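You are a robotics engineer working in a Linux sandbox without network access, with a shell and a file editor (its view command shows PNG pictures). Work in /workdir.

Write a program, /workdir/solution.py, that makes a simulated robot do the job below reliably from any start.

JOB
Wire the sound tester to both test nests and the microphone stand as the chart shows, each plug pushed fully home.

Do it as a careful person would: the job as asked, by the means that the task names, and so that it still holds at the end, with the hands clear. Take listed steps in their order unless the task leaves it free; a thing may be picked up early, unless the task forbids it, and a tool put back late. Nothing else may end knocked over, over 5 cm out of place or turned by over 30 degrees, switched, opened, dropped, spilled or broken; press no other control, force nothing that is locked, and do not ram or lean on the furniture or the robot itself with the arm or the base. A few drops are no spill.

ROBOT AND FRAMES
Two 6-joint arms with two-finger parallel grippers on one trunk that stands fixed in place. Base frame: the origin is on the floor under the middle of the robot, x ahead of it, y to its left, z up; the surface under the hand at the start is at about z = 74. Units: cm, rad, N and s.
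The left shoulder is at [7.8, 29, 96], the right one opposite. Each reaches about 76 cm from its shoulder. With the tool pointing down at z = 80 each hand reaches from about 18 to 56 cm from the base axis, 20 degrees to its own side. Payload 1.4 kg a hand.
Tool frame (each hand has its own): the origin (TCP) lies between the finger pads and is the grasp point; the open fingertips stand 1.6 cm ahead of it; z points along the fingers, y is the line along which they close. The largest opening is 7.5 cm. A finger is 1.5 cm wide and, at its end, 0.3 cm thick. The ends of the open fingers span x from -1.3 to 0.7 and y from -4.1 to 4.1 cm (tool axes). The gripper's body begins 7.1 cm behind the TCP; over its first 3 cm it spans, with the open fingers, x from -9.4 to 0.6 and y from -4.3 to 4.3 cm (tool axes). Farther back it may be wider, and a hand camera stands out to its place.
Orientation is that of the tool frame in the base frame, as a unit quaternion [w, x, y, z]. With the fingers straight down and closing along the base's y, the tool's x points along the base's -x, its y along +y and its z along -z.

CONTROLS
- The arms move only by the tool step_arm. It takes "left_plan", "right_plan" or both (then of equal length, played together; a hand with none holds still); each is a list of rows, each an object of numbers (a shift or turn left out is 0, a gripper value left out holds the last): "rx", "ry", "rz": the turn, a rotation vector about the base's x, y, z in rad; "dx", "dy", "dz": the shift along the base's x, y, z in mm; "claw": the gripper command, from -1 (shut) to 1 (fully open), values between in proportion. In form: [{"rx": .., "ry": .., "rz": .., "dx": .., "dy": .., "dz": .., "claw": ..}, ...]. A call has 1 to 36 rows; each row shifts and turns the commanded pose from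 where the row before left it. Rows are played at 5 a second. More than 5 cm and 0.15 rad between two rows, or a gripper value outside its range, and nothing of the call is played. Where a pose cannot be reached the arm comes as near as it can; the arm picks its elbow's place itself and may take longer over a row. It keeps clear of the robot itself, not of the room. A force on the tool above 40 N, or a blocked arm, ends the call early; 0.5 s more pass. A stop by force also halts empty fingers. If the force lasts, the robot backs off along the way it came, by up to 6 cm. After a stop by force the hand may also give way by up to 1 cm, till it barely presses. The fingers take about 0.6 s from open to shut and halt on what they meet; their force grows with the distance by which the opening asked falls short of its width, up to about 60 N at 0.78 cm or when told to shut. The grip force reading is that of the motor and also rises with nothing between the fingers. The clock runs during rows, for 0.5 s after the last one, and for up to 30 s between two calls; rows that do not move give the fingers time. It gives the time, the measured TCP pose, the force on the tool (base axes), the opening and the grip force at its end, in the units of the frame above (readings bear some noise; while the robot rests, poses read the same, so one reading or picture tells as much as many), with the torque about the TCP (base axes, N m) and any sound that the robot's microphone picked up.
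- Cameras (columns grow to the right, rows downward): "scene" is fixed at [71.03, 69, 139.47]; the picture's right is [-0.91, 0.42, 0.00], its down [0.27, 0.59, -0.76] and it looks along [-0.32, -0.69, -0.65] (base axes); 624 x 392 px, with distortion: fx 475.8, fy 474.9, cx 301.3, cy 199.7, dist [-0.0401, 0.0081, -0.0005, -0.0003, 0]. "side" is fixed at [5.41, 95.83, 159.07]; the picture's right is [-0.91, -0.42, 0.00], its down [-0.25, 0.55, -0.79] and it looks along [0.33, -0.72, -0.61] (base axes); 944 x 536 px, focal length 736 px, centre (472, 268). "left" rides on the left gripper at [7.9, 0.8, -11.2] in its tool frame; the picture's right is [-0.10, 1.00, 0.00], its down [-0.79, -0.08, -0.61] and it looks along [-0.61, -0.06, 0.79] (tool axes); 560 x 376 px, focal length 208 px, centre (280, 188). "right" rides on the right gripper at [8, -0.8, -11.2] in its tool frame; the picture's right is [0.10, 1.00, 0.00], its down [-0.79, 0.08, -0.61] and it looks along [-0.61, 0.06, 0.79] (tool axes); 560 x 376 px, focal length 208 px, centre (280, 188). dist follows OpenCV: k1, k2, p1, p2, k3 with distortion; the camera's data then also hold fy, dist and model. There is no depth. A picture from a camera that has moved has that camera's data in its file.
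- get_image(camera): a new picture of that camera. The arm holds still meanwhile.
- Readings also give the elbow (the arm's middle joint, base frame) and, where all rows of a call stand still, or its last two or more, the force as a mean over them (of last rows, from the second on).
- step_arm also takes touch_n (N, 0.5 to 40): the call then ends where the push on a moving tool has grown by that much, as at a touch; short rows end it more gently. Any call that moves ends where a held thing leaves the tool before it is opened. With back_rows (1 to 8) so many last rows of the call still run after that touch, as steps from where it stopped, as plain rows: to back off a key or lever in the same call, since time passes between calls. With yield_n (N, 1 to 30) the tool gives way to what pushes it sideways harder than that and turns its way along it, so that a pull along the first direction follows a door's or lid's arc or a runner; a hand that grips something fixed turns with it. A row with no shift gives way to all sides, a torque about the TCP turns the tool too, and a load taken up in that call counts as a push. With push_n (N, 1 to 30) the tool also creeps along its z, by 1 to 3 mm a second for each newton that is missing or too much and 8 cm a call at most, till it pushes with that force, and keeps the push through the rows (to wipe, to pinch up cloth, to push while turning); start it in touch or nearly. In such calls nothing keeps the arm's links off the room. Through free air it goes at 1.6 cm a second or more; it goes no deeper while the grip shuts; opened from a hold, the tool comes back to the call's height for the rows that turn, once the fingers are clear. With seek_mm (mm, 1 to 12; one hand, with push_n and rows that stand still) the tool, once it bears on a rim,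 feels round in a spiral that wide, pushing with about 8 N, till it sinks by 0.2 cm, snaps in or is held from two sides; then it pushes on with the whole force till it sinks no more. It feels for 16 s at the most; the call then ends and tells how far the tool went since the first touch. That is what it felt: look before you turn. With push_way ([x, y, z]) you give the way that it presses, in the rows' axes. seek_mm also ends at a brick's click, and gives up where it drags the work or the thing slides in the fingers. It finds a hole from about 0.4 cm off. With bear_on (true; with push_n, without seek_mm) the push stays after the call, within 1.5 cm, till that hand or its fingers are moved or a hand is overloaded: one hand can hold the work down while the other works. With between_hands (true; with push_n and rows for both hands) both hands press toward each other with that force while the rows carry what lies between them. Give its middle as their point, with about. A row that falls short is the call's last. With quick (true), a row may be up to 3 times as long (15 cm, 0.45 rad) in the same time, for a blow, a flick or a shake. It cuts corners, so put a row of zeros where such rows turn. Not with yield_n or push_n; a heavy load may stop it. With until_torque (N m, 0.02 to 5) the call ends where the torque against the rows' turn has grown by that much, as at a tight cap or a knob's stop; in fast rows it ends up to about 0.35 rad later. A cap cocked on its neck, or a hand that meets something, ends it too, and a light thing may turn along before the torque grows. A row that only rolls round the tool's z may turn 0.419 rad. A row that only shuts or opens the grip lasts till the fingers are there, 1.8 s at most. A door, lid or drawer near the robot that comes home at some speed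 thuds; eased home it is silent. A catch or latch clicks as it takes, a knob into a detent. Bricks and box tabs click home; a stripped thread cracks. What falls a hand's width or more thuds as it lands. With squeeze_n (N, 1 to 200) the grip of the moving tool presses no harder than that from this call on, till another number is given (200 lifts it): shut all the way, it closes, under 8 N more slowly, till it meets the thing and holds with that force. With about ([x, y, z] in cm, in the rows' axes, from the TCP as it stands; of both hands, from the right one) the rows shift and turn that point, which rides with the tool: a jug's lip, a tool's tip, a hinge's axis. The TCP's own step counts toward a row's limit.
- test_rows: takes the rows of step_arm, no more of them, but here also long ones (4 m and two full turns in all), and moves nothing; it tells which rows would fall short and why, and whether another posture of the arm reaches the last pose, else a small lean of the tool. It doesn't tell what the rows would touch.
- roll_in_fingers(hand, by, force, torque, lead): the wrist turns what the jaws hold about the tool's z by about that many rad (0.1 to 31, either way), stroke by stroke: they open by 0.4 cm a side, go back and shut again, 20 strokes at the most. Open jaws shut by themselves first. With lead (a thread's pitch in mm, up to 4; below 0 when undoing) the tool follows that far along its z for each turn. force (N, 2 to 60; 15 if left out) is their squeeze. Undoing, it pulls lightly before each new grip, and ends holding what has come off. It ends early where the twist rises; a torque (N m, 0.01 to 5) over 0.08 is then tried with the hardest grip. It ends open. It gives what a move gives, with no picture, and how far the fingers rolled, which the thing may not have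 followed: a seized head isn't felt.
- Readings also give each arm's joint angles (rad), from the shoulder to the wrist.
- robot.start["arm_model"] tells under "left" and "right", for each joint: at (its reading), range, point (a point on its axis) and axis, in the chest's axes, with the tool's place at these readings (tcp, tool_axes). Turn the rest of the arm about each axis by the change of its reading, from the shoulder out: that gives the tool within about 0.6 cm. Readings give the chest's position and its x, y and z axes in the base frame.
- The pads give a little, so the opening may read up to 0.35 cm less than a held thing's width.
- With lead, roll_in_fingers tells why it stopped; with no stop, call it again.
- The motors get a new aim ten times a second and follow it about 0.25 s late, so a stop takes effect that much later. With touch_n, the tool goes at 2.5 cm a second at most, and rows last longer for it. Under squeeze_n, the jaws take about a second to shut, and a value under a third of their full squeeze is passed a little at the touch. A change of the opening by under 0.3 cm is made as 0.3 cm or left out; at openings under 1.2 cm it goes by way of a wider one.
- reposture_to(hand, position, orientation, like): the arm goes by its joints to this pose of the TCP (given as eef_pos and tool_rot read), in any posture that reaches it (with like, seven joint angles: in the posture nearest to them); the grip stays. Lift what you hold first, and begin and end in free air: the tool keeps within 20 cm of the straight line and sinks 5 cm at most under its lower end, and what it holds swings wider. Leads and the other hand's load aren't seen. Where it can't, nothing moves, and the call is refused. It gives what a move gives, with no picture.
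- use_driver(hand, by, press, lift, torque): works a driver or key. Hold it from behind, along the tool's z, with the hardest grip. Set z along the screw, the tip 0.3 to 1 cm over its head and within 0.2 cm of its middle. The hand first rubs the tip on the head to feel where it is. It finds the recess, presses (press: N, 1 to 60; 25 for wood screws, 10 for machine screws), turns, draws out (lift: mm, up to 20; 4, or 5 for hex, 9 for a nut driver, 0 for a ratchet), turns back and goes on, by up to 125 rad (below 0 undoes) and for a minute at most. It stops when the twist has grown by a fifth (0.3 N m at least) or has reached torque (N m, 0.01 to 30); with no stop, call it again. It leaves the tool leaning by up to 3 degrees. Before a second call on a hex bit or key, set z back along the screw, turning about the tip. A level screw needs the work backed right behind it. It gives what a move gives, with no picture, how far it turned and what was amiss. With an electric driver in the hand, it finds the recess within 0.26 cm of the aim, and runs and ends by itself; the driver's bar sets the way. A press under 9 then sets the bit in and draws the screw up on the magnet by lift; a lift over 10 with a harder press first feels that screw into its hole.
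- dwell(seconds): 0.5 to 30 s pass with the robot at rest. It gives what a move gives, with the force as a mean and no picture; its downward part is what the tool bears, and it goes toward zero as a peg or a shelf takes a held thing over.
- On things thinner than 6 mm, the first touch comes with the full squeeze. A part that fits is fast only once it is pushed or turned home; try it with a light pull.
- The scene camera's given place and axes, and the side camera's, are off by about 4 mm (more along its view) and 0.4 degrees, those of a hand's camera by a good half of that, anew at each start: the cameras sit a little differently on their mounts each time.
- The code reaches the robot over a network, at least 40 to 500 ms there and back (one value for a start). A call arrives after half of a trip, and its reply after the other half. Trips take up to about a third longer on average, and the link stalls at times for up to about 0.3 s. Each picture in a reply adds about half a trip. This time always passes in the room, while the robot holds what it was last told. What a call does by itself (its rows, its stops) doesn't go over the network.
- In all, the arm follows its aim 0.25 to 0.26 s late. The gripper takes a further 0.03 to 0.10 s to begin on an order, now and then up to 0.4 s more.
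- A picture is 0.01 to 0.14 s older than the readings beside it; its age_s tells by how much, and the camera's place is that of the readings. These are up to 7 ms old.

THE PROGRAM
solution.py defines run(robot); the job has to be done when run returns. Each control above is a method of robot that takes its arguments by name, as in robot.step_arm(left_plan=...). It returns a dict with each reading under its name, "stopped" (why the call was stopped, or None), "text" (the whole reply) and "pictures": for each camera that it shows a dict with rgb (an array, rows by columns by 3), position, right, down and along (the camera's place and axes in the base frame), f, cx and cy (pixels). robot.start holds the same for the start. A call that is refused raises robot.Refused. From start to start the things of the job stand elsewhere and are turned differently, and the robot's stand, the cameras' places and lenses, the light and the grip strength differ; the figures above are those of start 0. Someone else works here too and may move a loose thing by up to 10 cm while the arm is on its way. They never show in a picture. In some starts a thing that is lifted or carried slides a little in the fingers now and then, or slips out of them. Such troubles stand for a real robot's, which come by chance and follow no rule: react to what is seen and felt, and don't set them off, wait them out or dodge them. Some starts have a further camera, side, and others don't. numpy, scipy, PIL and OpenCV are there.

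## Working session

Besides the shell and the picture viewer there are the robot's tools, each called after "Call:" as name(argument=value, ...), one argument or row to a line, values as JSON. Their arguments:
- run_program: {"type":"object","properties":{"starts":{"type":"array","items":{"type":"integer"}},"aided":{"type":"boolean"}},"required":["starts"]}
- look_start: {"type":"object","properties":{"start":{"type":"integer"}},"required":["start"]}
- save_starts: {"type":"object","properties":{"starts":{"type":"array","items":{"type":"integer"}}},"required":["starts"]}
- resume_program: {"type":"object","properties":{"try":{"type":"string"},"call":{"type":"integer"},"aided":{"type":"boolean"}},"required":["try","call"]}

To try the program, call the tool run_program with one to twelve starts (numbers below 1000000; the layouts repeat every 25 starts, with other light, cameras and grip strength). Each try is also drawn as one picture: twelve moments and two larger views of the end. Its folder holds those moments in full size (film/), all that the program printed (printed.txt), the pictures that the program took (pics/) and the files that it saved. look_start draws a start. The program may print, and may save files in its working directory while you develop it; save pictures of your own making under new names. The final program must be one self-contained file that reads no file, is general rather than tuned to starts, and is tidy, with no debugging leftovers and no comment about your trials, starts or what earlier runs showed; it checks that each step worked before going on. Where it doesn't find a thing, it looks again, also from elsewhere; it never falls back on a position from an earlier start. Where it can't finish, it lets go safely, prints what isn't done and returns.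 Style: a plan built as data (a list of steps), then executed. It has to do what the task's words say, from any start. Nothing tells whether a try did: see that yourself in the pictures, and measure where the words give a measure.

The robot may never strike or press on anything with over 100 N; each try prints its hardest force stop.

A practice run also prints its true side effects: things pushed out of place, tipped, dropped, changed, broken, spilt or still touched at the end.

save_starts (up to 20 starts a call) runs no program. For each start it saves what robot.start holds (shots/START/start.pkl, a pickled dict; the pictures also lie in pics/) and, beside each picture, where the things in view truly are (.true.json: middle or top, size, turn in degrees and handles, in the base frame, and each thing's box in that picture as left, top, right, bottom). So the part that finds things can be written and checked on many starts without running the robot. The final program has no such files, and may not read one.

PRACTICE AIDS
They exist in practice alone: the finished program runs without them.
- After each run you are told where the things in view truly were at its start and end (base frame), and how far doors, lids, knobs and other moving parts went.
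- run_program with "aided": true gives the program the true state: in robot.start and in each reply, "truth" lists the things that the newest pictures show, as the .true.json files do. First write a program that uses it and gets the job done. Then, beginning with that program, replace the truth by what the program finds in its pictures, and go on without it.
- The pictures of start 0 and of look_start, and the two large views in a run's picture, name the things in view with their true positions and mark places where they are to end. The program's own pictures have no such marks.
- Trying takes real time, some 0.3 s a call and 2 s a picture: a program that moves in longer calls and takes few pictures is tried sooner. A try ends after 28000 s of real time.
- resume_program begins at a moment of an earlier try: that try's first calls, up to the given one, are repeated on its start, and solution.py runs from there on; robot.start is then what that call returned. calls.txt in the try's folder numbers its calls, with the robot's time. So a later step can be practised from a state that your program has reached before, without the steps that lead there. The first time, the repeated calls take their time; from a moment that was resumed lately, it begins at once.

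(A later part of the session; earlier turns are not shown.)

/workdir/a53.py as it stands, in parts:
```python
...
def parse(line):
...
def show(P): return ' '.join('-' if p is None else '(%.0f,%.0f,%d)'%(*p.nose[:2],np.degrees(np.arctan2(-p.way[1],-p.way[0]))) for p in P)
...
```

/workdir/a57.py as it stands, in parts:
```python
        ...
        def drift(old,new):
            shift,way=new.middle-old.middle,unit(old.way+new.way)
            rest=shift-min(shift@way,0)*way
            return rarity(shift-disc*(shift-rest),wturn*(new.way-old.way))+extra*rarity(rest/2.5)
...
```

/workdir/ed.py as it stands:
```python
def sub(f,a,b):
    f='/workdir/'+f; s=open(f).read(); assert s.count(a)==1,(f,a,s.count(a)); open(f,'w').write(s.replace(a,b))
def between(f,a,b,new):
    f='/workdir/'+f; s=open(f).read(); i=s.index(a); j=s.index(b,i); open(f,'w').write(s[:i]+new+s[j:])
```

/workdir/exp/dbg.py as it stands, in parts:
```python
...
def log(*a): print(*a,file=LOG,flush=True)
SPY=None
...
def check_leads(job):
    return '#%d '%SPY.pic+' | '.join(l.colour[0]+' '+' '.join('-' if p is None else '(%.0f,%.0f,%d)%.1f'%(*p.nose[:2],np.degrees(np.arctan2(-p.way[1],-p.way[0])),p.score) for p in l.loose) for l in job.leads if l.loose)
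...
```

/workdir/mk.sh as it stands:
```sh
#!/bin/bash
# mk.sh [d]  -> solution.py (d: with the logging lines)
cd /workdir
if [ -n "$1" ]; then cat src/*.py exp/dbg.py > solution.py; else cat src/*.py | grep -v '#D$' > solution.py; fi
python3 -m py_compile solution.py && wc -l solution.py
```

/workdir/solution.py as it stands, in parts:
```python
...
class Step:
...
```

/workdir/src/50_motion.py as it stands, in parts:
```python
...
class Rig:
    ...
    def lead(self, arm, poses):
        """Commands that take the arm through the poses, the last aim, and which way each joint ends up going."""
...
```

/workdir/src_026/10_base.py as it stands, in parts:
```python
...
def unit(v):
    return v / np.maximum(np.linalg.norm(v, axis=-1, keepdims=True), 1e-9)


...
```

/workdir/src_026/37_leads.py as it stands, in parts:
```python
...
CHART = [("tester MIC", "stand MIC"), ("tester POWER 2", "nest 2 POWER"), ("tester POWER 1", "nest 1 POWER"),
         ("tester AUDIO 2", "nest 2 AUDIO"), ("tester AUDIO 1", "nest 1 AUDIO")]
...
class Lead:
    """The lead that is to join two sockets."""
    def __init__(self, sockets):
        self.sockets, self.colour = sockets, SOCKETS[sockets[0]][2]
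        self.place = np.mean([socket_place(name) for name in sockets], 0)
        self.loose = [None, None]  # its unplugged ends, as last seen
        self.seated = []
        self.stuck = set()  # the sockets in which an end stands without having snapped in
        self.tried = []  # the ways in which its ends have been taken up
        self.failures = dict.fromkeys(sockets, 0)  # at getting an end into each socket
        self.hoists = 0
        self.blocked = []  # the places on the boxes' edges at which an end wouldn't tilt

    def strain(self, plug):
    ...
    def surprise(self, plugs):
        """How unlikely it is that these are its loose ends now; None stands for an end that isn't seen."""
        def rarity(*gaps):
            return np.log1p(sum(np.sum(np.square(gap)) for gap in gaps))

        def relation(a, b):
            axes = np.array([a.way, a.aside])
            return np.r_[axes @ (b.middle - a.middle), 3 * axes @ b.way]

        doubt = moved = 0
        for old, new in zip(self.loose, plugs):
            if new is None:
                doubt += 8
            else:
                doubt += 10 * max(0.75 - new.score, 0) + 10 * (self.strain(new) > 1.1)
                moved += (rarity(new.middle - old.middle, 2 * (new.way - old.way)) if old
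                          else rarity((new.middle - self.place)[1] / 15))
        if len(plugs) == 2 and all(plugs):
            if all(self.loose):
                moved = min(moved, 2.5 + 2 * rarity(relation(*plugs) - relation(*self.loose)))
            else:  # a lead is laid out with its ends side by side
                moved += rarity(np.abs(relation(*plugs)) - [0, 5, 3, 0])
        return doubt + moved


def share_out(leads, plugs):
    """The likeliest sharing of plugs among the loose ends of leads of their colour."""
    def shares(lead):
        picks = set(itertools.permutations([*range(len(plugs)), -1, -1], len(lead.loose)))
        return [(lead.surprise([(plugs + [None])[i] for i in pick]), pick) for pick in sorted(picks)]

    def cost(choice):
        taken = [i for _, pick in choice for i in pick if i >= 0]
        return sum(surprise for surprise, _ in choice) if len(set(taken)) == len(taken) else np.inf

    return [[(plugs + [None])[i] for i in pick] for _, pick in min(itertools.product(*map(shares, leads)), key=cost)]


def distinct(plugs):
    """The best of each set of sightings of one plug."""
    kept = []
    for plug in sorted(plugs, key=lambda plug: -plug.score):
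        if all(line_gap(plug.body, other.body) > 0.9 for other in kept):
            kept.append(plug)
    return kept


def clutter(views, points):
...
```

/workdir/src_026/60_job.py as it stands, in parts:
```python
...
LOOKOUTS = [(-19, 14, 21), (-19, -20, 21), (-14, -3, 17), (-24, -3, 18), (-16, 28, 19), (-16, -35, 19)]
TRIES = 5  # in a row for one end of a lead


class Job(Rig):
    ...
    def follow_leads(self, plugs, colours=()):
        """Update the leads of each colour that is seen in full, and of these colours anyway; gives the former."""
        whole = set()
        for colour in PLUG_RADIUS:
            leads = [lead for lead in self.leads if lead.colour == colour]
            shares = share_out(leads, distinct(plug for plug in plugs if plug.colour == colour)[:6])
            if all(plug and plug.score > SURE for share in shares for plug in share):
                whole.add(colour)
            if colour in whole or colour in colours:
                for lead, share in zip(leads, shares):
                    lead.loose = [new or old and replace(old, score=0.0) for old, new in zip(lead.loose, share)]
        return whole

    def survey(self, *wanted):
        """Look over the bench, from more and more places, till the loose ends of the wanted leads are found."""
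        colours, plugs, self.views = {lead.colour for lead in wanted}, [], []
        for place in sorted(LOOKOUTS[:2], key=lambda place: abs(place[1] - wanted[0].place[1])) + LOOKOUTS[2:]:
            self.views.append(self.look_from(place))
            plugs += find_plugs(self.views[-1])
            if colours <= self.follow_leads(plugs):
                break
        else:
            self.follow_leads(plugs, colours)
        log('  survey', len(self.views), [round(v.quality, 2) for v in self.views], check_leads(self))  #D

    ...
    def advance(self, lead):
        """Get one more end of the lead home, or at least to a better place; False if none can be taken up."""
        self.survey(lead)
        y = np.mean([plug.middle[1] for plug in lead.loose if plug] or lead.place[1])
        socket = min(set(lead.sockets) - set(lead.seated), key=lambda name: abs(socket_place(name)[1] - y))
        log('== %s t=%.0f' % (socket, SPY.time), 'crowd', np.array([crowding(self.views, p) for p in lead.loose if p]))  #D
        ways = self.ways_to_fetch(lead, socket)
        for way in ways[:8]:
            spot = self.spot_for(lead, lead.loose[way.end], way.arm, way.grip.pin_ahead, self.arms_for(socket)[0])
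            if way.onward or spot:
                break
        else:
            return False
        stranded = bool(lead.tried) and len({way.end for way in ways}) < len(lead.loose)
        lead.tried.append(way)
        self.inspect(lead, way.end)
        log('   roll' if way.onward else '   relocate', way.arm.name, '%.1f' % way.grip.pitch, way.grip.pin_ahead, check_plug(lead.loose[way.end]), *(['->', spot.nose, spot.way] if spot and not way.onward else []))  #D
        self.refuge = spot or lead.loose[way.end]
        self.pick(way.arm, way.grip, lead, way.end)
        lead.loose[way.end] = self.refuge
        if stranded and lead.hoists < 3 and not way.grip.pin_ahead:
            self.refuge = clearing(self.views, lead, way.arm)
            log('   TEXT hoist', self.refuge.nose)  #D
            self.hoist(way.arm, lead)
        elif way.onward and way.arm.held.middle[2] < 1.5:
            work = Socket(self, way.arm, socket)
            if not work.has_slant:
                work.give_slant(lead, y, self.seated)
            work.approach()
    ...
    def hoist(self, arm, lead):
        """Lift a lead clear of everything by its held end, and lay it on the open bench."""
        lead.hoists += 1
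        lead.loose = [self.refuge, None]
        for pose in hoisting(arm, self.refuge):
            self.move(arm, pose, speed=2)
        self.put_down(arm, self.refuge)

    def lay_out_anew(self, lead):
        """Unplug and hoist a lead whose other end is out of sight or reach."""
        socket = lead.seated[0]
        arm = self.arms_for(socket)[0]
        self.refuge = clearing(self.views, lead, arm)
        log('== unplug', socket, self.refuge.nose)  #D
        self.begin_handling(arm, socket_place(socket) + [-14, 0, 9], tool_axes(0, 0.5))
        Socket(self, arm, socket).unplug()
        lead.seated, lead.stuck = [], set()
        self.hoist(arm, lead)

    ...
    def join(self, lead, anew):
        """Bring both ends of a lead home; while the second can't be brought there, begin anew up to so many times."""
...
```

```bash
cd /workdir && cat > e60.py <<'E'
from ed import *
f='src/37_leads.py'
sub(f,'''        self.hoists = 0
''','''        self.hoists = 0
        self.mixed_up = False  # whether a loose end may have been mistaken for one of the other lead of its colour
''')
sub(f,'''        def relation(a, b):
''','''        def drift(old, new):
            shift, way = new.middle - old.middle, unit(old.way + new.way)
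            drag = min(shift @ way, 0) * way  # a cable draws its plug along rear first
            return 0.4 * rarity(shift - drag / 2, 2 * (new.way - old.way)) + 0.8 * rarity((shift - drag) / 2.5)

        def relation(a, b):
''')
sub(f,'''                moved += (rarity(new.middle - old.middle, 2 * (new.way - old.way)) if old
                          else rarity((new.middle - self.place)[1] / 15))
''','''                moved += drift(old, new) if old else rarity((new.middle - self.place)[1] / 15)
''')
sub(f,'''moved = min(moved, 2.5 + 2 * rarity(relation(*plugs) - relation(*self.loose)))''','''moved = min(moved, 1 + 0.8 * rarity(relation(*plugs) - relation(*self.loose)))''')
between(f,'def share_out','def distinct','''def share_out(leads, plugs):
    """The likeliest sharing of plugs among the loose ends of leads of their colour, and whether it has a rival."""
    def shares(lead):
        picks = set(itertools.permutations([*range(len(plugs)), -1, -1], len(lead.loose)))
        return [(lead.surprise([(plugs + [None])[i] for i in pick]), pick) for pick in sorted(picks)]

    def taken(picks):
        return sorted(i for pick in picks for i in pick if i >= 0)

    def pairing(picks):
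        return {frozenset([*lead.seated, *pick]) for lead, pick in zip(leads, picks)}

    choices = [tuple(zip(*choice)) for choice in itertools.product(*map(shares, leads))]
    choices = [(sum(costs), picks) for costs, picks in choices if len(set(taken(picks))) == len(taken(picks))]
    least, best = min(choices)
    SPY.margins.append(min([cost - least for cost, picks in choices if taken(picks) == taken(best) and pairing(picks) != pairing(best)], default=99))  #D
    rivals = [picks for cost, picks in choices
              if cost < least + 1.2 and taken(picks) == taken(best) and pairing(picks) != pairing(best)]
    return [[(plugs + [None])[i] for i in pick] for pick in best], bool(rivals)


''')
f='src/60_job.py'
sub(f,'''            shares = share_out(leads''','''            shares, unsure = share_out(leads''')
sub(f,'''for old, new in zip(lead.loose, share)]
''','''for old, new in zip(lead.loose, share)]
                    lead.mixed_up = (lead.mixed_up or unsure) and all(shares)
''')
sub(f,'''        self.survey(lead)
        y = np''','''        self.survey(lead)
        if lead.mixed_up and lead.seated and lead.hoists < HOISTS:
            log('   TEXT mixed up')  #D
            return False
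        y = np''')
sub(f,'''"""Get one more end of the lead home, or at least to a better place; False if none can be taken up."""''','''"""Get one more end of the lead home, or to a better place; False if none is surely its own and in reach."""''')
sub(f,'''        if stranded and lead.hoists < 3 and not''','''        if (stranded or lead.mixed_up) and lead.hoists < HOISTS and not''')
sub(f,'''TRIES = 5  # in a row for one end of a lead
''','''TRIES = 5  # in a row for one end of a lead
HOISTS = 3  # of a lead, after which it is taken as it lies
''')
sub(f,'''whose other end is out of sight or reach."""''','''whose other end is in doubt, or out of sight or reach."""''')
sub(f,'''check_leads(self))  #D''','''check_leads(self)); log('  margins', np.round(SPY.margins[-3:], 1)) if min(SPY.margins[-3:]) < 3 else None  #D''')
E
cat ed.py; python3 e60.py; grep -n "misses" exp/dbg.py; cat exp/sweep.py
```

```text
def sub(f,a,b):
    f='/workdir/'+f; s=open(f).read(); assert s.count(a)==1,(f,a,s.count(a)); open(f,'w').write(s.replace(a,b))
def between(f,a,b,new):
    f='/workdir/'+f; s=open(f).read(); i=s.index(a); j=s.index(b,i); open(f,'w').write(s[:i]+new+s[j:])
12:        s.r=robot; s.start=robot.start; s.Refused=robot.Refused; s.n=0; s.truth=things(robot.start); s.time=0; s.last=robot.start; s.keep=[]; s.calls=[]; s.misses=[]
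64:    pickle.dump(SPY.misses,open('misses.pkl','wb'))


import json
MODEL=json.loads('{"left": {"at": [0.46286, 0.15272, 0.0, 1.51146, 1.47812, 1.5619, 0.4592], "range": [[-2.58309, 3.01942], [-1.53589, 2.05949], [0.0, 0.0], [0.03491, 3.05433], [-1.53589, 1.53589], [0.03491, 3.10669], [-2.05949, 2.05949]], "point": [[6.0, 30.0, -4.09], [7.79, 29.1, 0.0], [7.79, 29.1, 0.0], [11.38, 27.31, 26.09], [33.71, 16.17, 29.78], [37.24, 14.41, 22.38], [33.69, 16.14, 18.85]], "axis": [[0.0, 0.0, -1.0], [0.4466, 0.8947, 0.0], [0.0, 0.0, 0.0], [0.4466, 0.8947, 0.0], [0.4466, 0.8947, 0.0], [0.8947, -0.4466, -0.0007], [0.0046, 0.0077, 1.0]], "slides": [false, false, false, false, false, false, false], "tcp": [29.23, 16.06, 5.77], "tool_axes": [[-1.0, 0.0037, 0.0045], [0.0037, 1.0, -0.0077], [-0.0046, -0.0077, -1.0]]}, "right": {"at": [0.7765, 0.30229, 0.0, 1.36467, 1.46695, 1.55928, 0.76428], "range": [[-2.58309, 3.01942], [-1.53589, 2.05949], [0.0, 0.0], [0.03491, 3.05433], [-1.53589, 1.53589], [0.03491, 3.10669], [-2.05949, 2.05949]], "point": [[6.0, -30.0, -4.09], [7.42, -28.6, 0.0], [7.42, -28.6, 0.0], [13.03, -23.09, 25.2], [30.84, -5.59, 28.82], [33.7, -2.79, 21.45], [30.87, -5.51, 17.89]], "axis": [[0.0, 0.0, 1.0], [-0.7008, 0.7134, 0.0], [0.0, 0.0, 0.0], [-0.7008, 0.7134, 0.0], [-0.7008, 0.7134, 0.0], [-0.7133, -0.7008, -0.0077], [-0.0026, 0.0136, -0.9999]], "slides": [false, false, false, false, false, false, false], "tcp": [26.44, -5.38, 4.8], "tool_axes": [[-0.9999, -0.0123, 0.0024], [-0.0123, 0.9998, 0.0136], [-0.0026, 0.0136, -0.9999]]}}')
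def make_plan(job):
    def state():
        for lead in job.leads[:3]:
            lead.seated, lead.loose = list(lead.sockets), []
        w=lambda x,y,a: Plug('white',np.array([x,y,.6]),-heading(np.radians(a)),.9)
        lead = job.leads[3]
        lead.seated, lead.loose = ['tester AUDIO 2'], [w(-16,-14,25)]
        job.leads[4].loose=[w(-20,7,-30),w(-13,1,132)]
        lead.failures['nest 2 AUDIO'] = 1
        for arm in job.arms: job.settle(arm)
        return True
    return [Step("find the tester", partial(job.locate_station), vital=True), Step("state", state),
        *[Step(f"calibrate the {arm.name} arm", partial(job.calibrate, arm)) for arm in job.arms],
        Step("j", partial(job.join, job.leads[3], False)), Step("c", job.check_sockets)]
spy0=spy
def spy(robot):
    s=spy0(robot); log(list(robot.start))
    st=dict(robot.start); st.update(robot.dwell(seconds=.5)); st.setdefault('arm_model',MODEL); st['pictures']={}
    for c in ('left','right','scene'):
        r=robot.get_image(camera=c); st['pictures'].update(r['pictures'])
    s.n=4; s.start=st; sp=[x for x in things(r) if 'speaker' in x['name']]
    s.o=np.array([sp[0]['centre'][0]-10.8,sp[0]['centre'][1]-22 if sp[0]['centre'][1]>5 else sp[0]['centre'][1]+22,74.])
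    return s
```

```bash
cd /workdir && diff -r src_026 src; grep -n "margins" exp/dbg.py
```

```text
diff -r src_026/37_leads.py src/37_leads.py
21a22
>         self.mixed_up = False  # whether a loose end may have been mistaken for one of the other lead of its colour
54a56,60
>         def drift(old, new):
>             shift, way = new.middle - old.middle, unit(old.way + new.way)
>             drag = min(shift @ way, 0) * way  # a cable draws its plug along rear first
>             return 0.4 * rarity(shift - drag / 2, 2 * (new.way - old.way)) + 0.8 * rarity((shift - drag) / 2.5)
> 
65,66c71
<                 moved += (rarity(new.middle - old.middle, 2 * (new.way - old.way)) if old
<                           else rarity((new.middle - self.place)[1] / 15))
---
>                 moved += drift(old, new) if old else rarity((new.middle - self.place)[1] / 15)
69c74
<                 moved = min(moved, 2.5 + 2 * rarity(relation(*plugs) - relation(*self.loose)))
---
>                 moved = min(moved, 1 + 0.8 * rarity(relation(*plugs) - relation(*self.loose)))
76c81
<     """The likeliest sharing of plugs among the loose ends of leads of their colour."""
---
>     """The likeliest sharing of plugs among the loose ends of leads of their colour, and whether it has a rival."""
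81,83c86,90
<     def cost(choice):
<         taken = [i for _, pick in choice for i in pick if i >= 0]
<         return sum(surprise for surprise, _ in choice) if len(set(taken)) == len(taken) else np.inf
---
>     def taken(picks):
>         return sorted(i for pick in picks for i in pick if i >= 0)
> 
>     def pairing(picks):
>         return {frozenset([*lead.seated, *pick]) for lead, pick in zip(leads, picks)}
85c92,98
<     return [[(plugs + [None])[i] for i in pick] for _, pick in min(itertools.product(*map(shares, leads)), key=cost)]
---
>     choices = [tuple(zip(*choice)) for choice in itertools.product(*map(shares, leads))]
>     choices = [(sum(costs), picks) for costs, picks in choices if len(set(taken(picks))) == len(taken(picks))]
>     least, best = min(choices)
>     SPY.margins.append(min([cost - least for cost, picks in choices if taken(picks) == taken(best) and pairing(picks) != pairing(best)], default=99))  #D
>     rivals = [picks for cost, picks in choices
>               if cost < least + 1.2 and taken(picks) == taken(best) and pairing(picks) != pairing(best)]
>     return [[(plugs + [None])[i] for i in pick] for pick in best], bool(rivals)
diff -r src_026/60_job.py src/60_job.py
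6a7
> HOISTS = 3  # of a lead, after which it is taken as it lies
82c83
<             shares = share_out(leads, distinct(plug for plug in plugs if plug.colour == colour)[:6])
---
>             shares, unsure = share_out(leads, distinct(plug for plug in plugs if plug.colour == colour)[:6])
87a89
>                     lead.mixed_up = (lead.mixed_up or unsure) and all(shares)
100c102
<         log('  survey', len(self.views), [round(v.quality, 2) for v in self.views], check_leads(self))  #D
---
>         log('  survey', len(self.views), [round(v.quality, 2) for v in self.views], check_leads(self)); log('  margins', np.round(SPY.margins[-3:], 1)) if min(SPY.margins[-3:]) < 3 else None  #D
213c215
<         """Get one more end of the lead home, or at least to a better place; False if none can be taken up."""
---
>         """Get one more end of the lead home, or to a better place; False if none is surely its own and in reach."""
214a217,219
>         if lead.mixed_up and lead.seated and lead.hoists < HOISTS:
>             log('   TEXT mixed up')  #D
>             return False
232c237
<         if stranded and lead.hoists < 3 and not way.grip.pin_ahead:
---
>         if (stranded or lead.mixed_up) and lead.hoists < HOISTS and not way.grip.pin_ahead:
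262c267
<         """Unplug and hoist a lead whose other end is out of sight or reach."""
---
>         """Unplug and hoist a lead whose other end is in doubt, or out of sight or reach."""
```

```bash
cd /workdir && python3 - <<'E'
from ed import *
sub('src/60_job.py','''        lead.loose = [self.refuge, None]
''','''        lead.loose, lead.mixed_up = [self.refuge, None], False
''')
sub('exp/dbg.py','s.misses=[]','s.misses=[]; s.margins=[]')
E
./mk.sh d; head -20 dev.py; cat > a58.py <<'E'
"margins of the new share_out over all logged surveys (first surveys from nothing, later ones from the one before)"
from a53 import *
import types
G=share_out.__globals__; G['SPY']=types.SimpleNamespace(margins=[]); S=G['SPY']
first=[]; later=[]
for d in sorted(glob.glob('runs/01[1-9]_start*')+glob.glob('runs/02[36]_start*')):
    try: L=[l for l in open(d+'/out.txt') if l.startswith('  survey') and ' #' in l]
    except: continue
    for k,b in enumerate(L):
        for c,idx in (('white',(3,4)),('red',(1,2))):
            try: A=[P for q,P in parse(L[k-1]) if q==c] if k else [[None,None]]*2; B=[P for q,P in parse(b) if q==c]
            except: continue
            if len(A)!=2 or len(B)!=2 or not all(p and p.score>0 for P in B for p in P) or not all(B): continue
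            flat=[p for P in B for p in P]; leads=[Lead(CHART[i]) for i in idx]; res=[]
            for keep0 in itertools.combinations(A[0],len(B[0])):
              for keep1 in itertools.combinations(A[1],len(B[1])):
                for l,kp in zip(leads,(keep0,keep1)): l.loose=list(kp); l.seated=[l.sockets[0]]*(2-len(kp))
                sh,un=share_out(leads,flat); res.append((sum(l.surprise(s) for l,s in zip(leads,sh)),S.margins[-1] if S.margins else un,' | '.join(map(show,sh))))
            if not res: continue
            cost,m,txt=min(res); (later if k else first).append(m)
            same={frozenset(x.split()) for x in txt.split(' | ')}=={frozenset(show(P).split()) for P in B}
            if m<1.6 or not same: print(d[5:],b.split(' #')[1].split()[0],c[0],'k%d m %.1f'%(k,m),'same' if same else 'DIFF',' | '.join(map(show,A)),'->',txt)
print(len(first),np.histogram(first,[0,1.2,2,3,4,100])[0],len(later),np.histogram(later,[0,1.2,2,3,4,100])[0])
E
python3 a58.py
```

```text
1804 solution.py
import glob, pickle, json, numpy as np
np.set_printoptions(precision=2,suppress=True,linewidth=220)
log=lambda *a:None
for _f in sorted(glob.glob('/workdir/src/*.py')): exec(compile(open(_f).read(),_f,'exec'))
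from mont import mont
from cam import load, truth
def origin(i):
    t=[x for x in truth(i) if 'speaker' in x['name']][0]['centre']
    return np.array([t[0]-10.8,t[1]-22 if t[1]>5 else t[1]+22,74.])
def draw(view,s=2,extra=None):
    im=cv2.resize(view.rgb[...,::-1].astype(np.uint8),None,fx=s,fy=s,interpolation=cv2.INTER_CUBIC)
    im[cv2.resize(view.free,None,fx=s,fy=s)<.5]//=2
    e=visible_edges(view)
    for P,col in (((e[0] if e else None),(255,0,255)),(extra,(0,255,0))):
        if P is not None:
            for u in view.project(P): cv2.circle(im,tuple(np.round(((u+.5)*s-.5)*8).astype(int).tolist()),7,col,-1,cv2.LINE_AA,3)
    return im
016_start46 435 w k10 m 0.4 same (-24,6,-46) (-22,-6,13) | (-17,4,26) (-19,8,23) -> (-21,19,-91) (-20,-6,51) | (-17,4,26) (-20,8,25)
016_start46 525 w k12 m 1.4 same (-23,6,-13) (-19,-4,34) | (-17,4,26) (-20,8,25) -> (-18,7,-92) (-21,-2,14) | (-17,3,26) (-20,9,23)
016_start46 610 w k14 m 0.0 DIFF (-22,7,-59) (-19,-3,59) | (-17,3,26) (-20,9,22) -> (-21,19,-62) (-20,9,21) | (-20,1,29) (-15,5,-149)
016_start46 757 w k15 m 0.6 same (-21,19,-62) (-20,1,29) | (-15,5,-149) (-20,9,21) -> (-24,1,122) (-11,13,170) | (-17,4,25) (-20,9,22)
016_start46 900 w k19 m 0.7 same (-20,20,-101) (-23,2,128) | (-19,4,-49) (-10,4,-68) -> (-20,20,-101) (-23,2,128) | (-19,4,-26) (-21,9,-14)
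016_start46 978 w k21 m 1.2 same (-20,20,-100) (-23,2,128) | (-21,1,-12) (-14,7,-31) -> (-20,20,-101) (-23,2,128) | (-19,8,-37) (-15,6,-26)
017_start38 1096 w k21 m 0.3 DIFF (-20,3,-70) (-16,8,65) | (-22,19,44) (-19,12,78) -> (-17,7,-54) (-5,21,48) | (-11,17,26)
017_start55 509 w k10 m 1.3 DIFF (-14,1,0) (-13,-4,2) | (-24,7,-14) (-26,2,-14) -> (-14,0,2) | (-9,6,10) (-11,-2,-2)
017_start59 846 w k14 m 1.0 same (-27,-3,17) (-29,2,16) | (-19,7,12) (-18,2,11) -> (-6,-6,61) (-19,10,82) | (-19,7,0) (-18,0,18)
023_start213 484 w k9 m 1.4 same (-27,-4,18) (-26,-9,19) | (-23,3,-6) (-23,8,-7) -> (-19,-3,7) | (-20,-0,21) (-19,7,-32)
026_start305 438 w k8 m 0.9 same (-14,2,-1) (-13,-4,8) | (-24,7,-14) (-26,2,-14) -> (-14,0,1) | (-8,7,12) (-10,-1,6)
197 [  0   0   0   1 196] 1451 [   7   10   10   17 1407]
```

```bash
cd /workdir && python3 res.py 026 305 438 "job.leads[3].mixed_up=job.leads[4].mixed_up=True" && python3 - <<'E'
from ed import *
sub('solution.py','Step("c", job.check_sockets)','Step("k", partial(job.join, job.leads[4], 2)), Step("c", job.check_sockets)')
E
tail -22 solution.py | cut -c1-260
```

```text
1804 solution.py
runs/026_start305 call 437 nest 2 AUDIO ['stand MIC', 'tester MIC', 'nest 2 POWER', 'tester POWER 2', 'nest 1 POWER', 'tester POWER 1', 'tester AUDIO 2'] [[(-14.0, 0.0, 1.0)], [(-8.0, 7.0, 12.0), (-10.0, -1.0, 6.0)]]
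MODEL=json.loads('{"left": {"at": [0.46286, 0.15272, 0.0, 1.51146, 1.47812, 1.5619, 0.4592], "range": [[-2.58309, 3.01942], [-1.53589, 2.05949], [0.0, 0.0], [0.03491, 3.05433], [-1.53589, 1.53589], [0.03491, 3.10669], [-2.05949, 2.05949]], "point": [[6.0, 30.0
def make_plan(job):
    def state():
        loose=[[(-14.0, 0.0, 1.0)], [(-8.0, 7.0, 12.0), (-10.0, -1.0, 6.0)]]
        for lead in job.leads:
            lead.seated=[s for s in ['stand MIC', 'tester MIC', 'nest 2 POWER', 'tester POWER 2', 'nest 1 POWER', 'tester POWER 1', 'tester AUDIO 2'] if s in lead.sockets]
            lead.loose=[p and Plug(lead.colour,np.array([p[0],p[1],.6]),-heading(np.radians(p[2])),.9) for p in loose.pop(0)] if len(lead.seated)<2 else []
        job.leads[3].mixed_up=job.leads[4].mixed_up=True
        for arm in job.arms: job.settle(arm)
        return True
    return [Step("find the tester", partial(job.locate_station), vital=True), Step("state", state),
        *[Step(f"calibrate the {arm.name} arm", partial(job.calibrate, arm)) for arm in job.arms],
        Step("j", partial(job.join, [l for l in job.leads if 'nest 2 AUDIO' in l.sockets][0], 2)), Step("k", partial(job.join, job.leads[4], 2)), Step("c", job.check_sockets)]
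spy0=spy
def spy(robot):
    s=spy0(robot); log(list(robot.start))
    st=dict(robot.start); st.update(robot.dwell(seconds=.5)); st.setdefault('arm_model',MODEL); st['pictures']={}
    for c in ('left','right','scene'):
        r=robot.get_image(camera=c); st['pictures'].update(r['pictures'])
    s.n=4; s.start=st; sp=[x for x in things(r) if 'speaker' in x['name']]
    s.o=np.array([sp[0]['centre'][0]-10.8,sp[0]['centre'][1]-22 if sp[0]['centre'][1]>5 else sp[0]['centre'][1]+22,74.])
    return s
```

Call:
resume_program(
  try="026_start305",
  call=437,
  aided=true,
)

```text
start 305: the program ran to its end; ended at 1529 s after 448 calls; force stops 0; side effects: none; picture: runs/027_start305/film.png
truly, at the start (base frame, cm): red lead middle [41.0, 15.6, 74.3]; red plug middle [30.8, 20.2, 74.6], turned -101.0 degrees; red plug middle [29.8, 15.1, 74.6], turned -101.0 degrees; white lead middle [47.2, 3.9, 75.5]; white plug middle [40.6, 2.4, 74.6], turned -83.0 degrees; white plug middle [41.2, -2.7, 74.6], turned -83.0 degrees; white lead middle [40.0, 2.3, 74.5]; white plug middle [29.8, 7.2, 74.6], turned -104.0 degrees; white plug middle [28.5, 2.2, 74.6], turned -104.0 degrees; red lead middle [37.7, -11.5, 74.3]; red plug middle [27.1, -12.8, 74.6], turned -69.0 degrees; red plug middle [28.9, -17.6, 74.6], turned -69.0 degrees; yellow lead middle [47.0, -24.6, 74.3]; yellow plug middle [38.4, -21.6, 74.7], turned -88.0 degrees; yellow plug middle [38.6, -26.8, 74.7], turned -88.0 degrees; test speaker middle [63.8, 23.0, 80.6], turned -90.0 degrees
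truly, at the end (base frame, cm): red lead middle [55.4, 14.9, 90.3]; red plug middle [53.0, 20.4, 79.7], turned -109.0 degrees; red plug middle [53.0, 10.0, 80.3], turned -68.0 degrees; white lead middle [52.3, -10.4, 83.5]; white plug middle [53.0, 1.0, 80.1], turned -147.0 degrees; white plug middle [53.0, -23.6, 79.5], turned 143.0 degrees; white lead middle [70.3, -1.3, 82.5]; white plug middle [61.3, 3.1, 79.4], turned -102.0 degrees; white plug middle [59.8, -0.6, 79.4], turned -106.0 degrees; red lead middle [55.6, -9.9, 89.4]; red plug middle [53.1, -3.5, 80.4], turned -105.0 degrees; red plug middle [53.0, -18.4, 79.7], turned -66.0 degrees; yellow lead middle [53.5, -21.0, 87.1]; yellow plug middle [53.0, -8.0, 79.3], turned -38.0 degrees; yellow plug middle [53.0, -33.2, 78.7], turned -103.0 degrees
stopped in row 16 (left hand): the arm was blocked; the commanded pose is now the measured one
stopped in row 15 (left hand): the arm was blocked; the commanded pose is now the measured one
white lead: something holds the hand back
white lead: the plug isn't where it was
white lead: the plug isn't where it was
white lead: the plug isn't where it was
white lead: the plug isn't where it was
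white lead: the plug isn't where it was
Not done: k
```

```bash
cd /workdir && cut -c1-220 runs/027_start305/out.txt | grep -v "^      F\|peck" | head -120
```

```text
['stopped', 'text', 'time', 'left_eef_pos', 'left_tool_rot', 'left_force', 'left_mean force', 'left_ft_torque', 'left_opening', 'left_finger_force', 'left_joint angles', 'left_elbow', 'right_eef_pos', 'right_tool_rot', '
  survey 1 [np.float64(0.87)] #14 w (-14,0,0)0.9 | w (-8,7,13)0.9 (-10,-1,5)0.9
  margins [99.   2.9 99. ]
   TEXT mixed up
== unplug tester AUDIO 2 [-24.   12.    0.6]
    shut 1.08
      push -6 [-0.03 -0.32 -1.01] [-0.  1. -4.]
      push -9 [ 0.05 -0.01 -0.91] [-1. -0. -9.]
      push -12 [ 0.12 -0.33 -0.79] [ -1.   1. -12.]
      push -15 [ 0.22 -0.03 -0.65] [ -5.   0. -14.]
      push -18 [ 0.28 -0.18 -0.44] [ -2.   1. -17.]
STOP 33 stopped in row 16 (left hand): the arm was blocked; the commanded pose is now the measured one
     TEXT 33 stopped in row 16 (left hand): the arm was blocked; the commanded pose is now the measured one
      push -21 [-0.09 -0.23 -0.74] [ 7. -1. -8.]
STOP 34 stopped in row 15 (left hand): the arm was blocked; the commanded pose is now the measured one
     TEXT 34 stopped in row 15 (left hand): the arm was blocked; the commanded pose is now the measured one
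      push -24 [-0.   -0.18 -0.4 ] [ 3. -0. -8.]
     TEXT 35 heard: pop
      push -27 [ 9.36  0.03 27.51] [-1.  0. -3.]
  survey 6 [np.float64(0.87), np.float64(0.8), np.float64(0.94), np.float64(0.91), np.float64(0.85), np.float64(0.83)] #57 w (-24,12,-45)0.0 (-19,3,108)1.0 | w (-21,9,-96)0.7 (-33,7,-179)0.5
  margins [99.   0.7 99. ]
== tester AUDIO 2 t=825 crowd [0.03 0.  ]
   inspect [np.float64(0.81), np.float64(0.76)] [True, False] #61 w(-18.6,2.7,108)0.95 err [ 0.07 -0.04  0.  ] 0 tilt 90 est 90.0
   relocate left 0.0 True #61 w(-18.6,2.7,108)0.95 err [ 0.07 -0.04  0.  ] 0 tilt 90 est 90.0 -> [-21.5  -2.    0.6] [-0.54 -0.84 -0.  ]
    above #64 w(-18.4,2.3,108)0.80 err [ 0.25 -0.45  0.  ] 0 tilt 90 est 90.0 crowd 0.00
    contact [-0.02 -0.12 -0.07] [-0.2, 0.0, 3.7] rise 0.00 open 2.26
    shut 1.08
  survey 6 [np.float64(0.93), np.float64(0.78), np.float64(0.93), np.float64(0.91), np.float64(0.84), np.float64(0.88)] #91 w (-19,6,-39)0.8 (-21,-1,74)1.0 | w (-24,-53,-82)0.5 (-33,7,-179)0.4
== tester AUDIO 2 t=891 crowd [0. 0.]
   inspect [np.float64(0.8), np.float64(0.78)] [True, True] #95 w(-18.8,6.2,-41)0.81 err [-0.02  0.05  0.2 ] 2 tilt 85 est 86.6
   roll left 0.0 False #95 w(-18.8,6.2,-41)0.81 err [-0.02  0.05  0.2 ] 2 tilt 85 est 86.6
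    above #98 w(-18.8,6.3,-42)0.76 err [-0.08  0.08  0.2 ] 1 tilt 85 est 86.6 crowd 0.00
    contact [-0.   -0.09 -0.15] [0.3, 0.8, 7.0] rise 0.31 open 2.38
    shut 1.06
   TEXT hoist [-24.   18.    0.6]
  survey 6 [np.float64(0.93), np.float64(0.84), np.float64(0.93), np.float64(0.92), np.float64(0.85), np.float64(0.82)] #125 w (-24,18,-40)1.0 (-16,4,102)1.0 | w (-24,-53,-85)0.4 (-33,7,-179)0.5
== tester AUDIO 2 t=962 crowd [0. 0.]
   inspect [np.float64(0.79), np.float64(0.78)] [True, True] #129 w(-23.8,17.8,-40)0.90 err [-0.01  0.07  0.15] 0 tilt 90 est 90.5
   roll left 0.0 False #129 w(-23.8,17.8,-40)0.90 err [-0.01  0.07  0.15] 0 tilt 90 est 90.5
    above #132 w(-23.8,17.8,-40)0.98 err [-0.01  0.02  0.15] 0 tilt 90 est 90.5 crowd 0.00
    contact [-0.24  0.07 -0.11] [1.0, 1.2, 9.7] rise 0.14 open 2.36
    shut 1.06
     before #140 q0.75 w beta 16.7 (-0.4) mid [0.04 0.6 ] ([-0.23  0.9 ]) op 1.04 edge [-1.35  4.14] F [ 6.  4. -1.] gap 0.00
     pressed #148 q0.74 w beta 17.0 (20.1) mid [-0.02  0.6 ] ([-0.23  0.78]) op 1.16 edge [-0.23  1.63] F [ 6.  3. -7.] gap -0.21
     pressed #150 q0.73 w beta 16.9 (20.1) mid [-0.02  0.59] ([-0.23  0.78]) op 1.16 edge [-0.23  1.63] F [ -2.   1. -13.] gap -0.22
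     before #154 q0.77 w beta 16.4 (20.1) mid [0.08 0.53] ([-0.23  0.78]) op 1.04 edge [-0.19  4.86] F [ 3.  2. -1.] gap 9.00
   SETBACK something holds the hand back
  survey 6 [np.float64(0.94), np.float64(0.8), np.float64(0.94), np.float64(0.92), np.float64(0.86), np.float64(0.83)] #182 w (-21,12,-30)0.9 (-15,2,130)1.0 | w (-24,-53,-85)0.0 (-33,7,-179)0.4
== tester AUDIO 2 t=1059 crowd [0.07 0.  ]
   inspect [np.float64(0.79), np.float64(0.76)] [True, True] #186 w(-21.2,12.2,-21)0.91 err [-0.03  0.14  0.16] 6 tilt 72 est 77.5
   roll left 0.0 False #186 w(-21.2,12.2,-21)0.91 err [-0.03  0.14  0.16] 6 tilt 72 est 77.5
    above #189 w(-21.3,12.2,-21)0.76 err [-0.08  0.16  0.16] 6 tilt 72 est 77.5 crowd 0.05
    contact [ 0.07 -0.11  0.2 ] [-0.9, 0.1, 6.4] rise 0.61 open 2.38
    shut 1.08
     before #200 q0.77 w beta 17.5 (12.6) mid [0.11 1.24] ([0.05 1.1 ]) op 1.08 edge [-1.26  4.  ] F [ 3.  3. -1.] gap 0.00
     pressed #208 q0.77 w beta 17.6 (22.3) mid [0.05 1.25] ([0.05 0.98]) op 1.16 edge [0.12 1.86] F [-2. -0. -7.] gap -0.33
     pressed #210 q0.76 w beta 16.7 (22.4) mid [0.02 1.24] ([0.05 0.98]) op 1.16 edge [0.09 1.84] F [ -2.  -1. -10.] gap -0.32
     before #214 q0.76 w beta 17.5 (22.4) mid [0.1  1.19] ([0.05 0.98]) op 1.08 edge [-0.46  4.34] F [ 5.  3. -1.] gap 9.00
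     pressed #222 q0.73 w beta 34.5 (31.8) mid [0.09 1.12] ([0.05 0.98]) op 1.16 edge [-2.11 -0.05] F [ 2.  0. -5.] gap 0.08
     after #227 q0.77 w beta 31.8 (31.8) mid [0.08 1.12] ([0.05 0.98]) op 1.08
      push 9 [-0.51 -0.21 -1.07] [ 1. -0.  8.]
      push 12 [-0.69  0.02 -1.5 ] [-1. -0. 10.]
      push 12 [-0.67 -0.27 -1.56] [-0. -0. 13.]
      push 15 [-0.64 -0.22 -1.71] [ 1.  0. 12.]
     TEXT 257 heard: snap
      push 18 [-0.55 -0.24 -2.07] [ 1.  1. 12.]
     snapped True 18
      push 15 [-0.51 -0.23 -2.09] [ 0.  0. 11.]
      push 18 [-0.57 -0.27 -2.23] [-2. -1. 14.]
  survey 6 [np.float64(0.91), np.float64(0.82), np.float64(0.91), np.float64(0.91), np.float64(0.8), np.float64(0.81)] #277 w (-12,1,17)1.0 | w (-24,-53,-85)0.0 (-33,7,-179)0.4
== nest 2 AUDIO t=1220 crowd [0.01]
   inspect [np.float64(0.74), np.float64(0.76)] [True, True] #282 w(-12.4,1.3,14)0.80 err [-0.03  0.08  0.02] -27 tilt 57 est 62.6
   roll right 0.3 False #282 w(-12.4,1.3,14)0.80 err [-0.03  0.08  0.02] -27 tilt 57 est 62.6
    above #285 w(-12.5,1.3,15)0.74 err [-0.07  0.09  0.02] -26 tilt 57 est 62.6 crowd 0.00
    contact [ 0.08 -0.4  -0.2 ] [0.3, 0.3, 9.1] rise 1.11 open 2.43
    shut 1.08
     before #293 q0.76 w beta 15.5 (11.1) mid [-0.42  0.59] ([-0.32  0.62]) op 1.08 edge [-1.37  4.17] F [ 5. -0. -1.] gap 0.00
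     pressed #299 q0.66 w beta 30.3 (29.2) mid [-0.34  0.4 ] ([-0.32  0.65]) op 1.16 edge [-2.53 -0.5 ] F [ 4.  0. -4.] gap 0.10
     after #306 q0.73 w beta 29.2 (29.2) mid [-0.4   0.41] ([-0.32  0.65]) op 1.08
      push 9 [-0.09 -0.13 -1.06] [1. 0. 7.]
      push 9 [-0.09 -0.16 -1.25] [-3.  1. 12.]
     TEXT 316 heard: snap
      push 12 [-0.26 -0.16 -1.9 ] [-1.  1. 13.]
     snapped True 12
      push 15 [-0.15 -0.11 -1.97] [-5.  1. 16.]
      push 18 [-0.17 -0.1  -2.05] [-7.  2. 18.]
  survey 6 [np.float64(0.8), np.float64(0.91), np.float64(0.91), np.float64(0.89), np.float64(0.77), np.float64(0.81)] #335 w (-24,-53,-85)0.0 (-33,7,-179)0.4
== tester AUDIO 1 t=1326 crowd [0.  0.4]
   inspect [np.float64(0.77), np.float64(0.82)] [False, False] #339 w(-33.0,7.1,-179)0.42 err [-34.34   7.07  -5.5 ] 57 tilt 1 est 90.0
   relocate left 0.0 True #339 w(-33.0,7.1,-179)0.42 err [-34.34   7.07  -5.5 ] 57 tilt 1 est 90.0 -> [-21.5  16.    0.6] [-0.07  1.   -0.  ]
   SETBACK the plug isn't where it was
  survey 6 [np.float64(0.84), np.float64(0.9), np.float64(0.9), np.float64(0.91), np.float64(0.84), np.float64(0.84)] #360 w (-25,-53,-71)0.4 (-33,7,-179)0.5
== tester AUDIO 1 t=1366 crowd [0.09 0.32]
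   inspect [np.float64(0.82), np.float64(0.74)] [False, False] #364 w(-24.5,-52.7,-71)0.40 err [-24.1 -29.3  -4.9] 55 tilt 1 est 90.0
   roll right 0.0 False #364 w(-24.5,-52.7,-71)0.40 err [-24.1 -29.3  -4.9] 55 tilt 1 est 90.0
   SETBACK the plug isn't where it was
  survey 6 [np.float64(0.82), np.float64(0.91), np.float64(0.91), np.float64(0.88), np.float64(0.84), np.float64(0.81)] #385 w (-25,-53,-71)0.0 (-33,7,179)0.4
== tester AUDIO 1 t=1417 crowd [0.07 0.25]
   inspect [np.float64(0.75), np.float64(0.82)] [False, False] #389 w(-33.0,7.0,179)0.36 err [-34.34   7.02  -5.5 ] 56 tilt 1 est 90.0
   relocate left -0.3 True #389 w(-33.0,7.0,179)0.36 err [-34.34   7.02  -5.5 ] 56 tilt 1 est 90.0 -> [-21.5  16.    0.6] [-0.07  1.   -0.  ]
   SETBACK the plug isn't where it was
  survey 6 [np.float64(0.81), np.float64(0.91), np.float64(0.91), np.float64(0.89), np.float64(0.84), np.float64(0.83)] #410 w (-24,-53,-85)0.5 (-33,7,-179)0.5
== tester AUDIO 1 t=1457 crowd [0.   0.37]
   inspect [np.float64(0.79), np.float64(0.74)] [False, False] #414 w(-23.9,-52.9,-85)0.50 err [-23.78 -29.63  -4.9 ] 41 tilt 1 est 90.0
   roll right -0.3 False #414 w(-23.9,-52.9,-85)0.50 err [-23.78 -29.63  -4.9 ] 41 tilt 1 est 90.0
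   SETBACK the plug isn't where it was
  survey 6 [np.float64(0.82), np.float64(0.89), np.float64(0.9), np.float64(0.89), np.float64(0.82), np.float64(0.81)] #435 w (-24,-53,-85)0.0 (-33,7,-178)0.4
== tester AUDIO 1 t=1510 crowd [0.   0.25]
   inspect [np.float64(0.78), np.float64(0.82)] [False, False] #439 w(-33.0,7.1,-178)0.36 err [-34.35   7.04  -5.5 ] 58 tilt 1 est 90.0
   relocate left 0.0 True #439 w(-33.0,7.1,-178)0.36 err [-34.35   7.04  -5.5 ] 58 tilt 1 est 90.0 -> [-21.5  16.    0.6] [-0.07  1.   -0.  ]
   SETBACK the plug isn't where it was
END t=1528 [(('tester AUDIO 1', 'nest 1 AUDIO'), 0)]
r[ 0.  19.4  5.7] t1 r[0.  9.  6.3] t1 w[0.  0.  6.1] t1 w[  0.  -24.6   5.5] t1 w[8.3 2.1 5.4] t90 w[ 6.8 -1.6  5.4] t90 r[ 0.1 -4.5  6.4] t2 r[  0.  -19.4   5.7] t1 y[ 0.  -9.   5.3] t0 y[  0.  -34.2   4.7] t0
```

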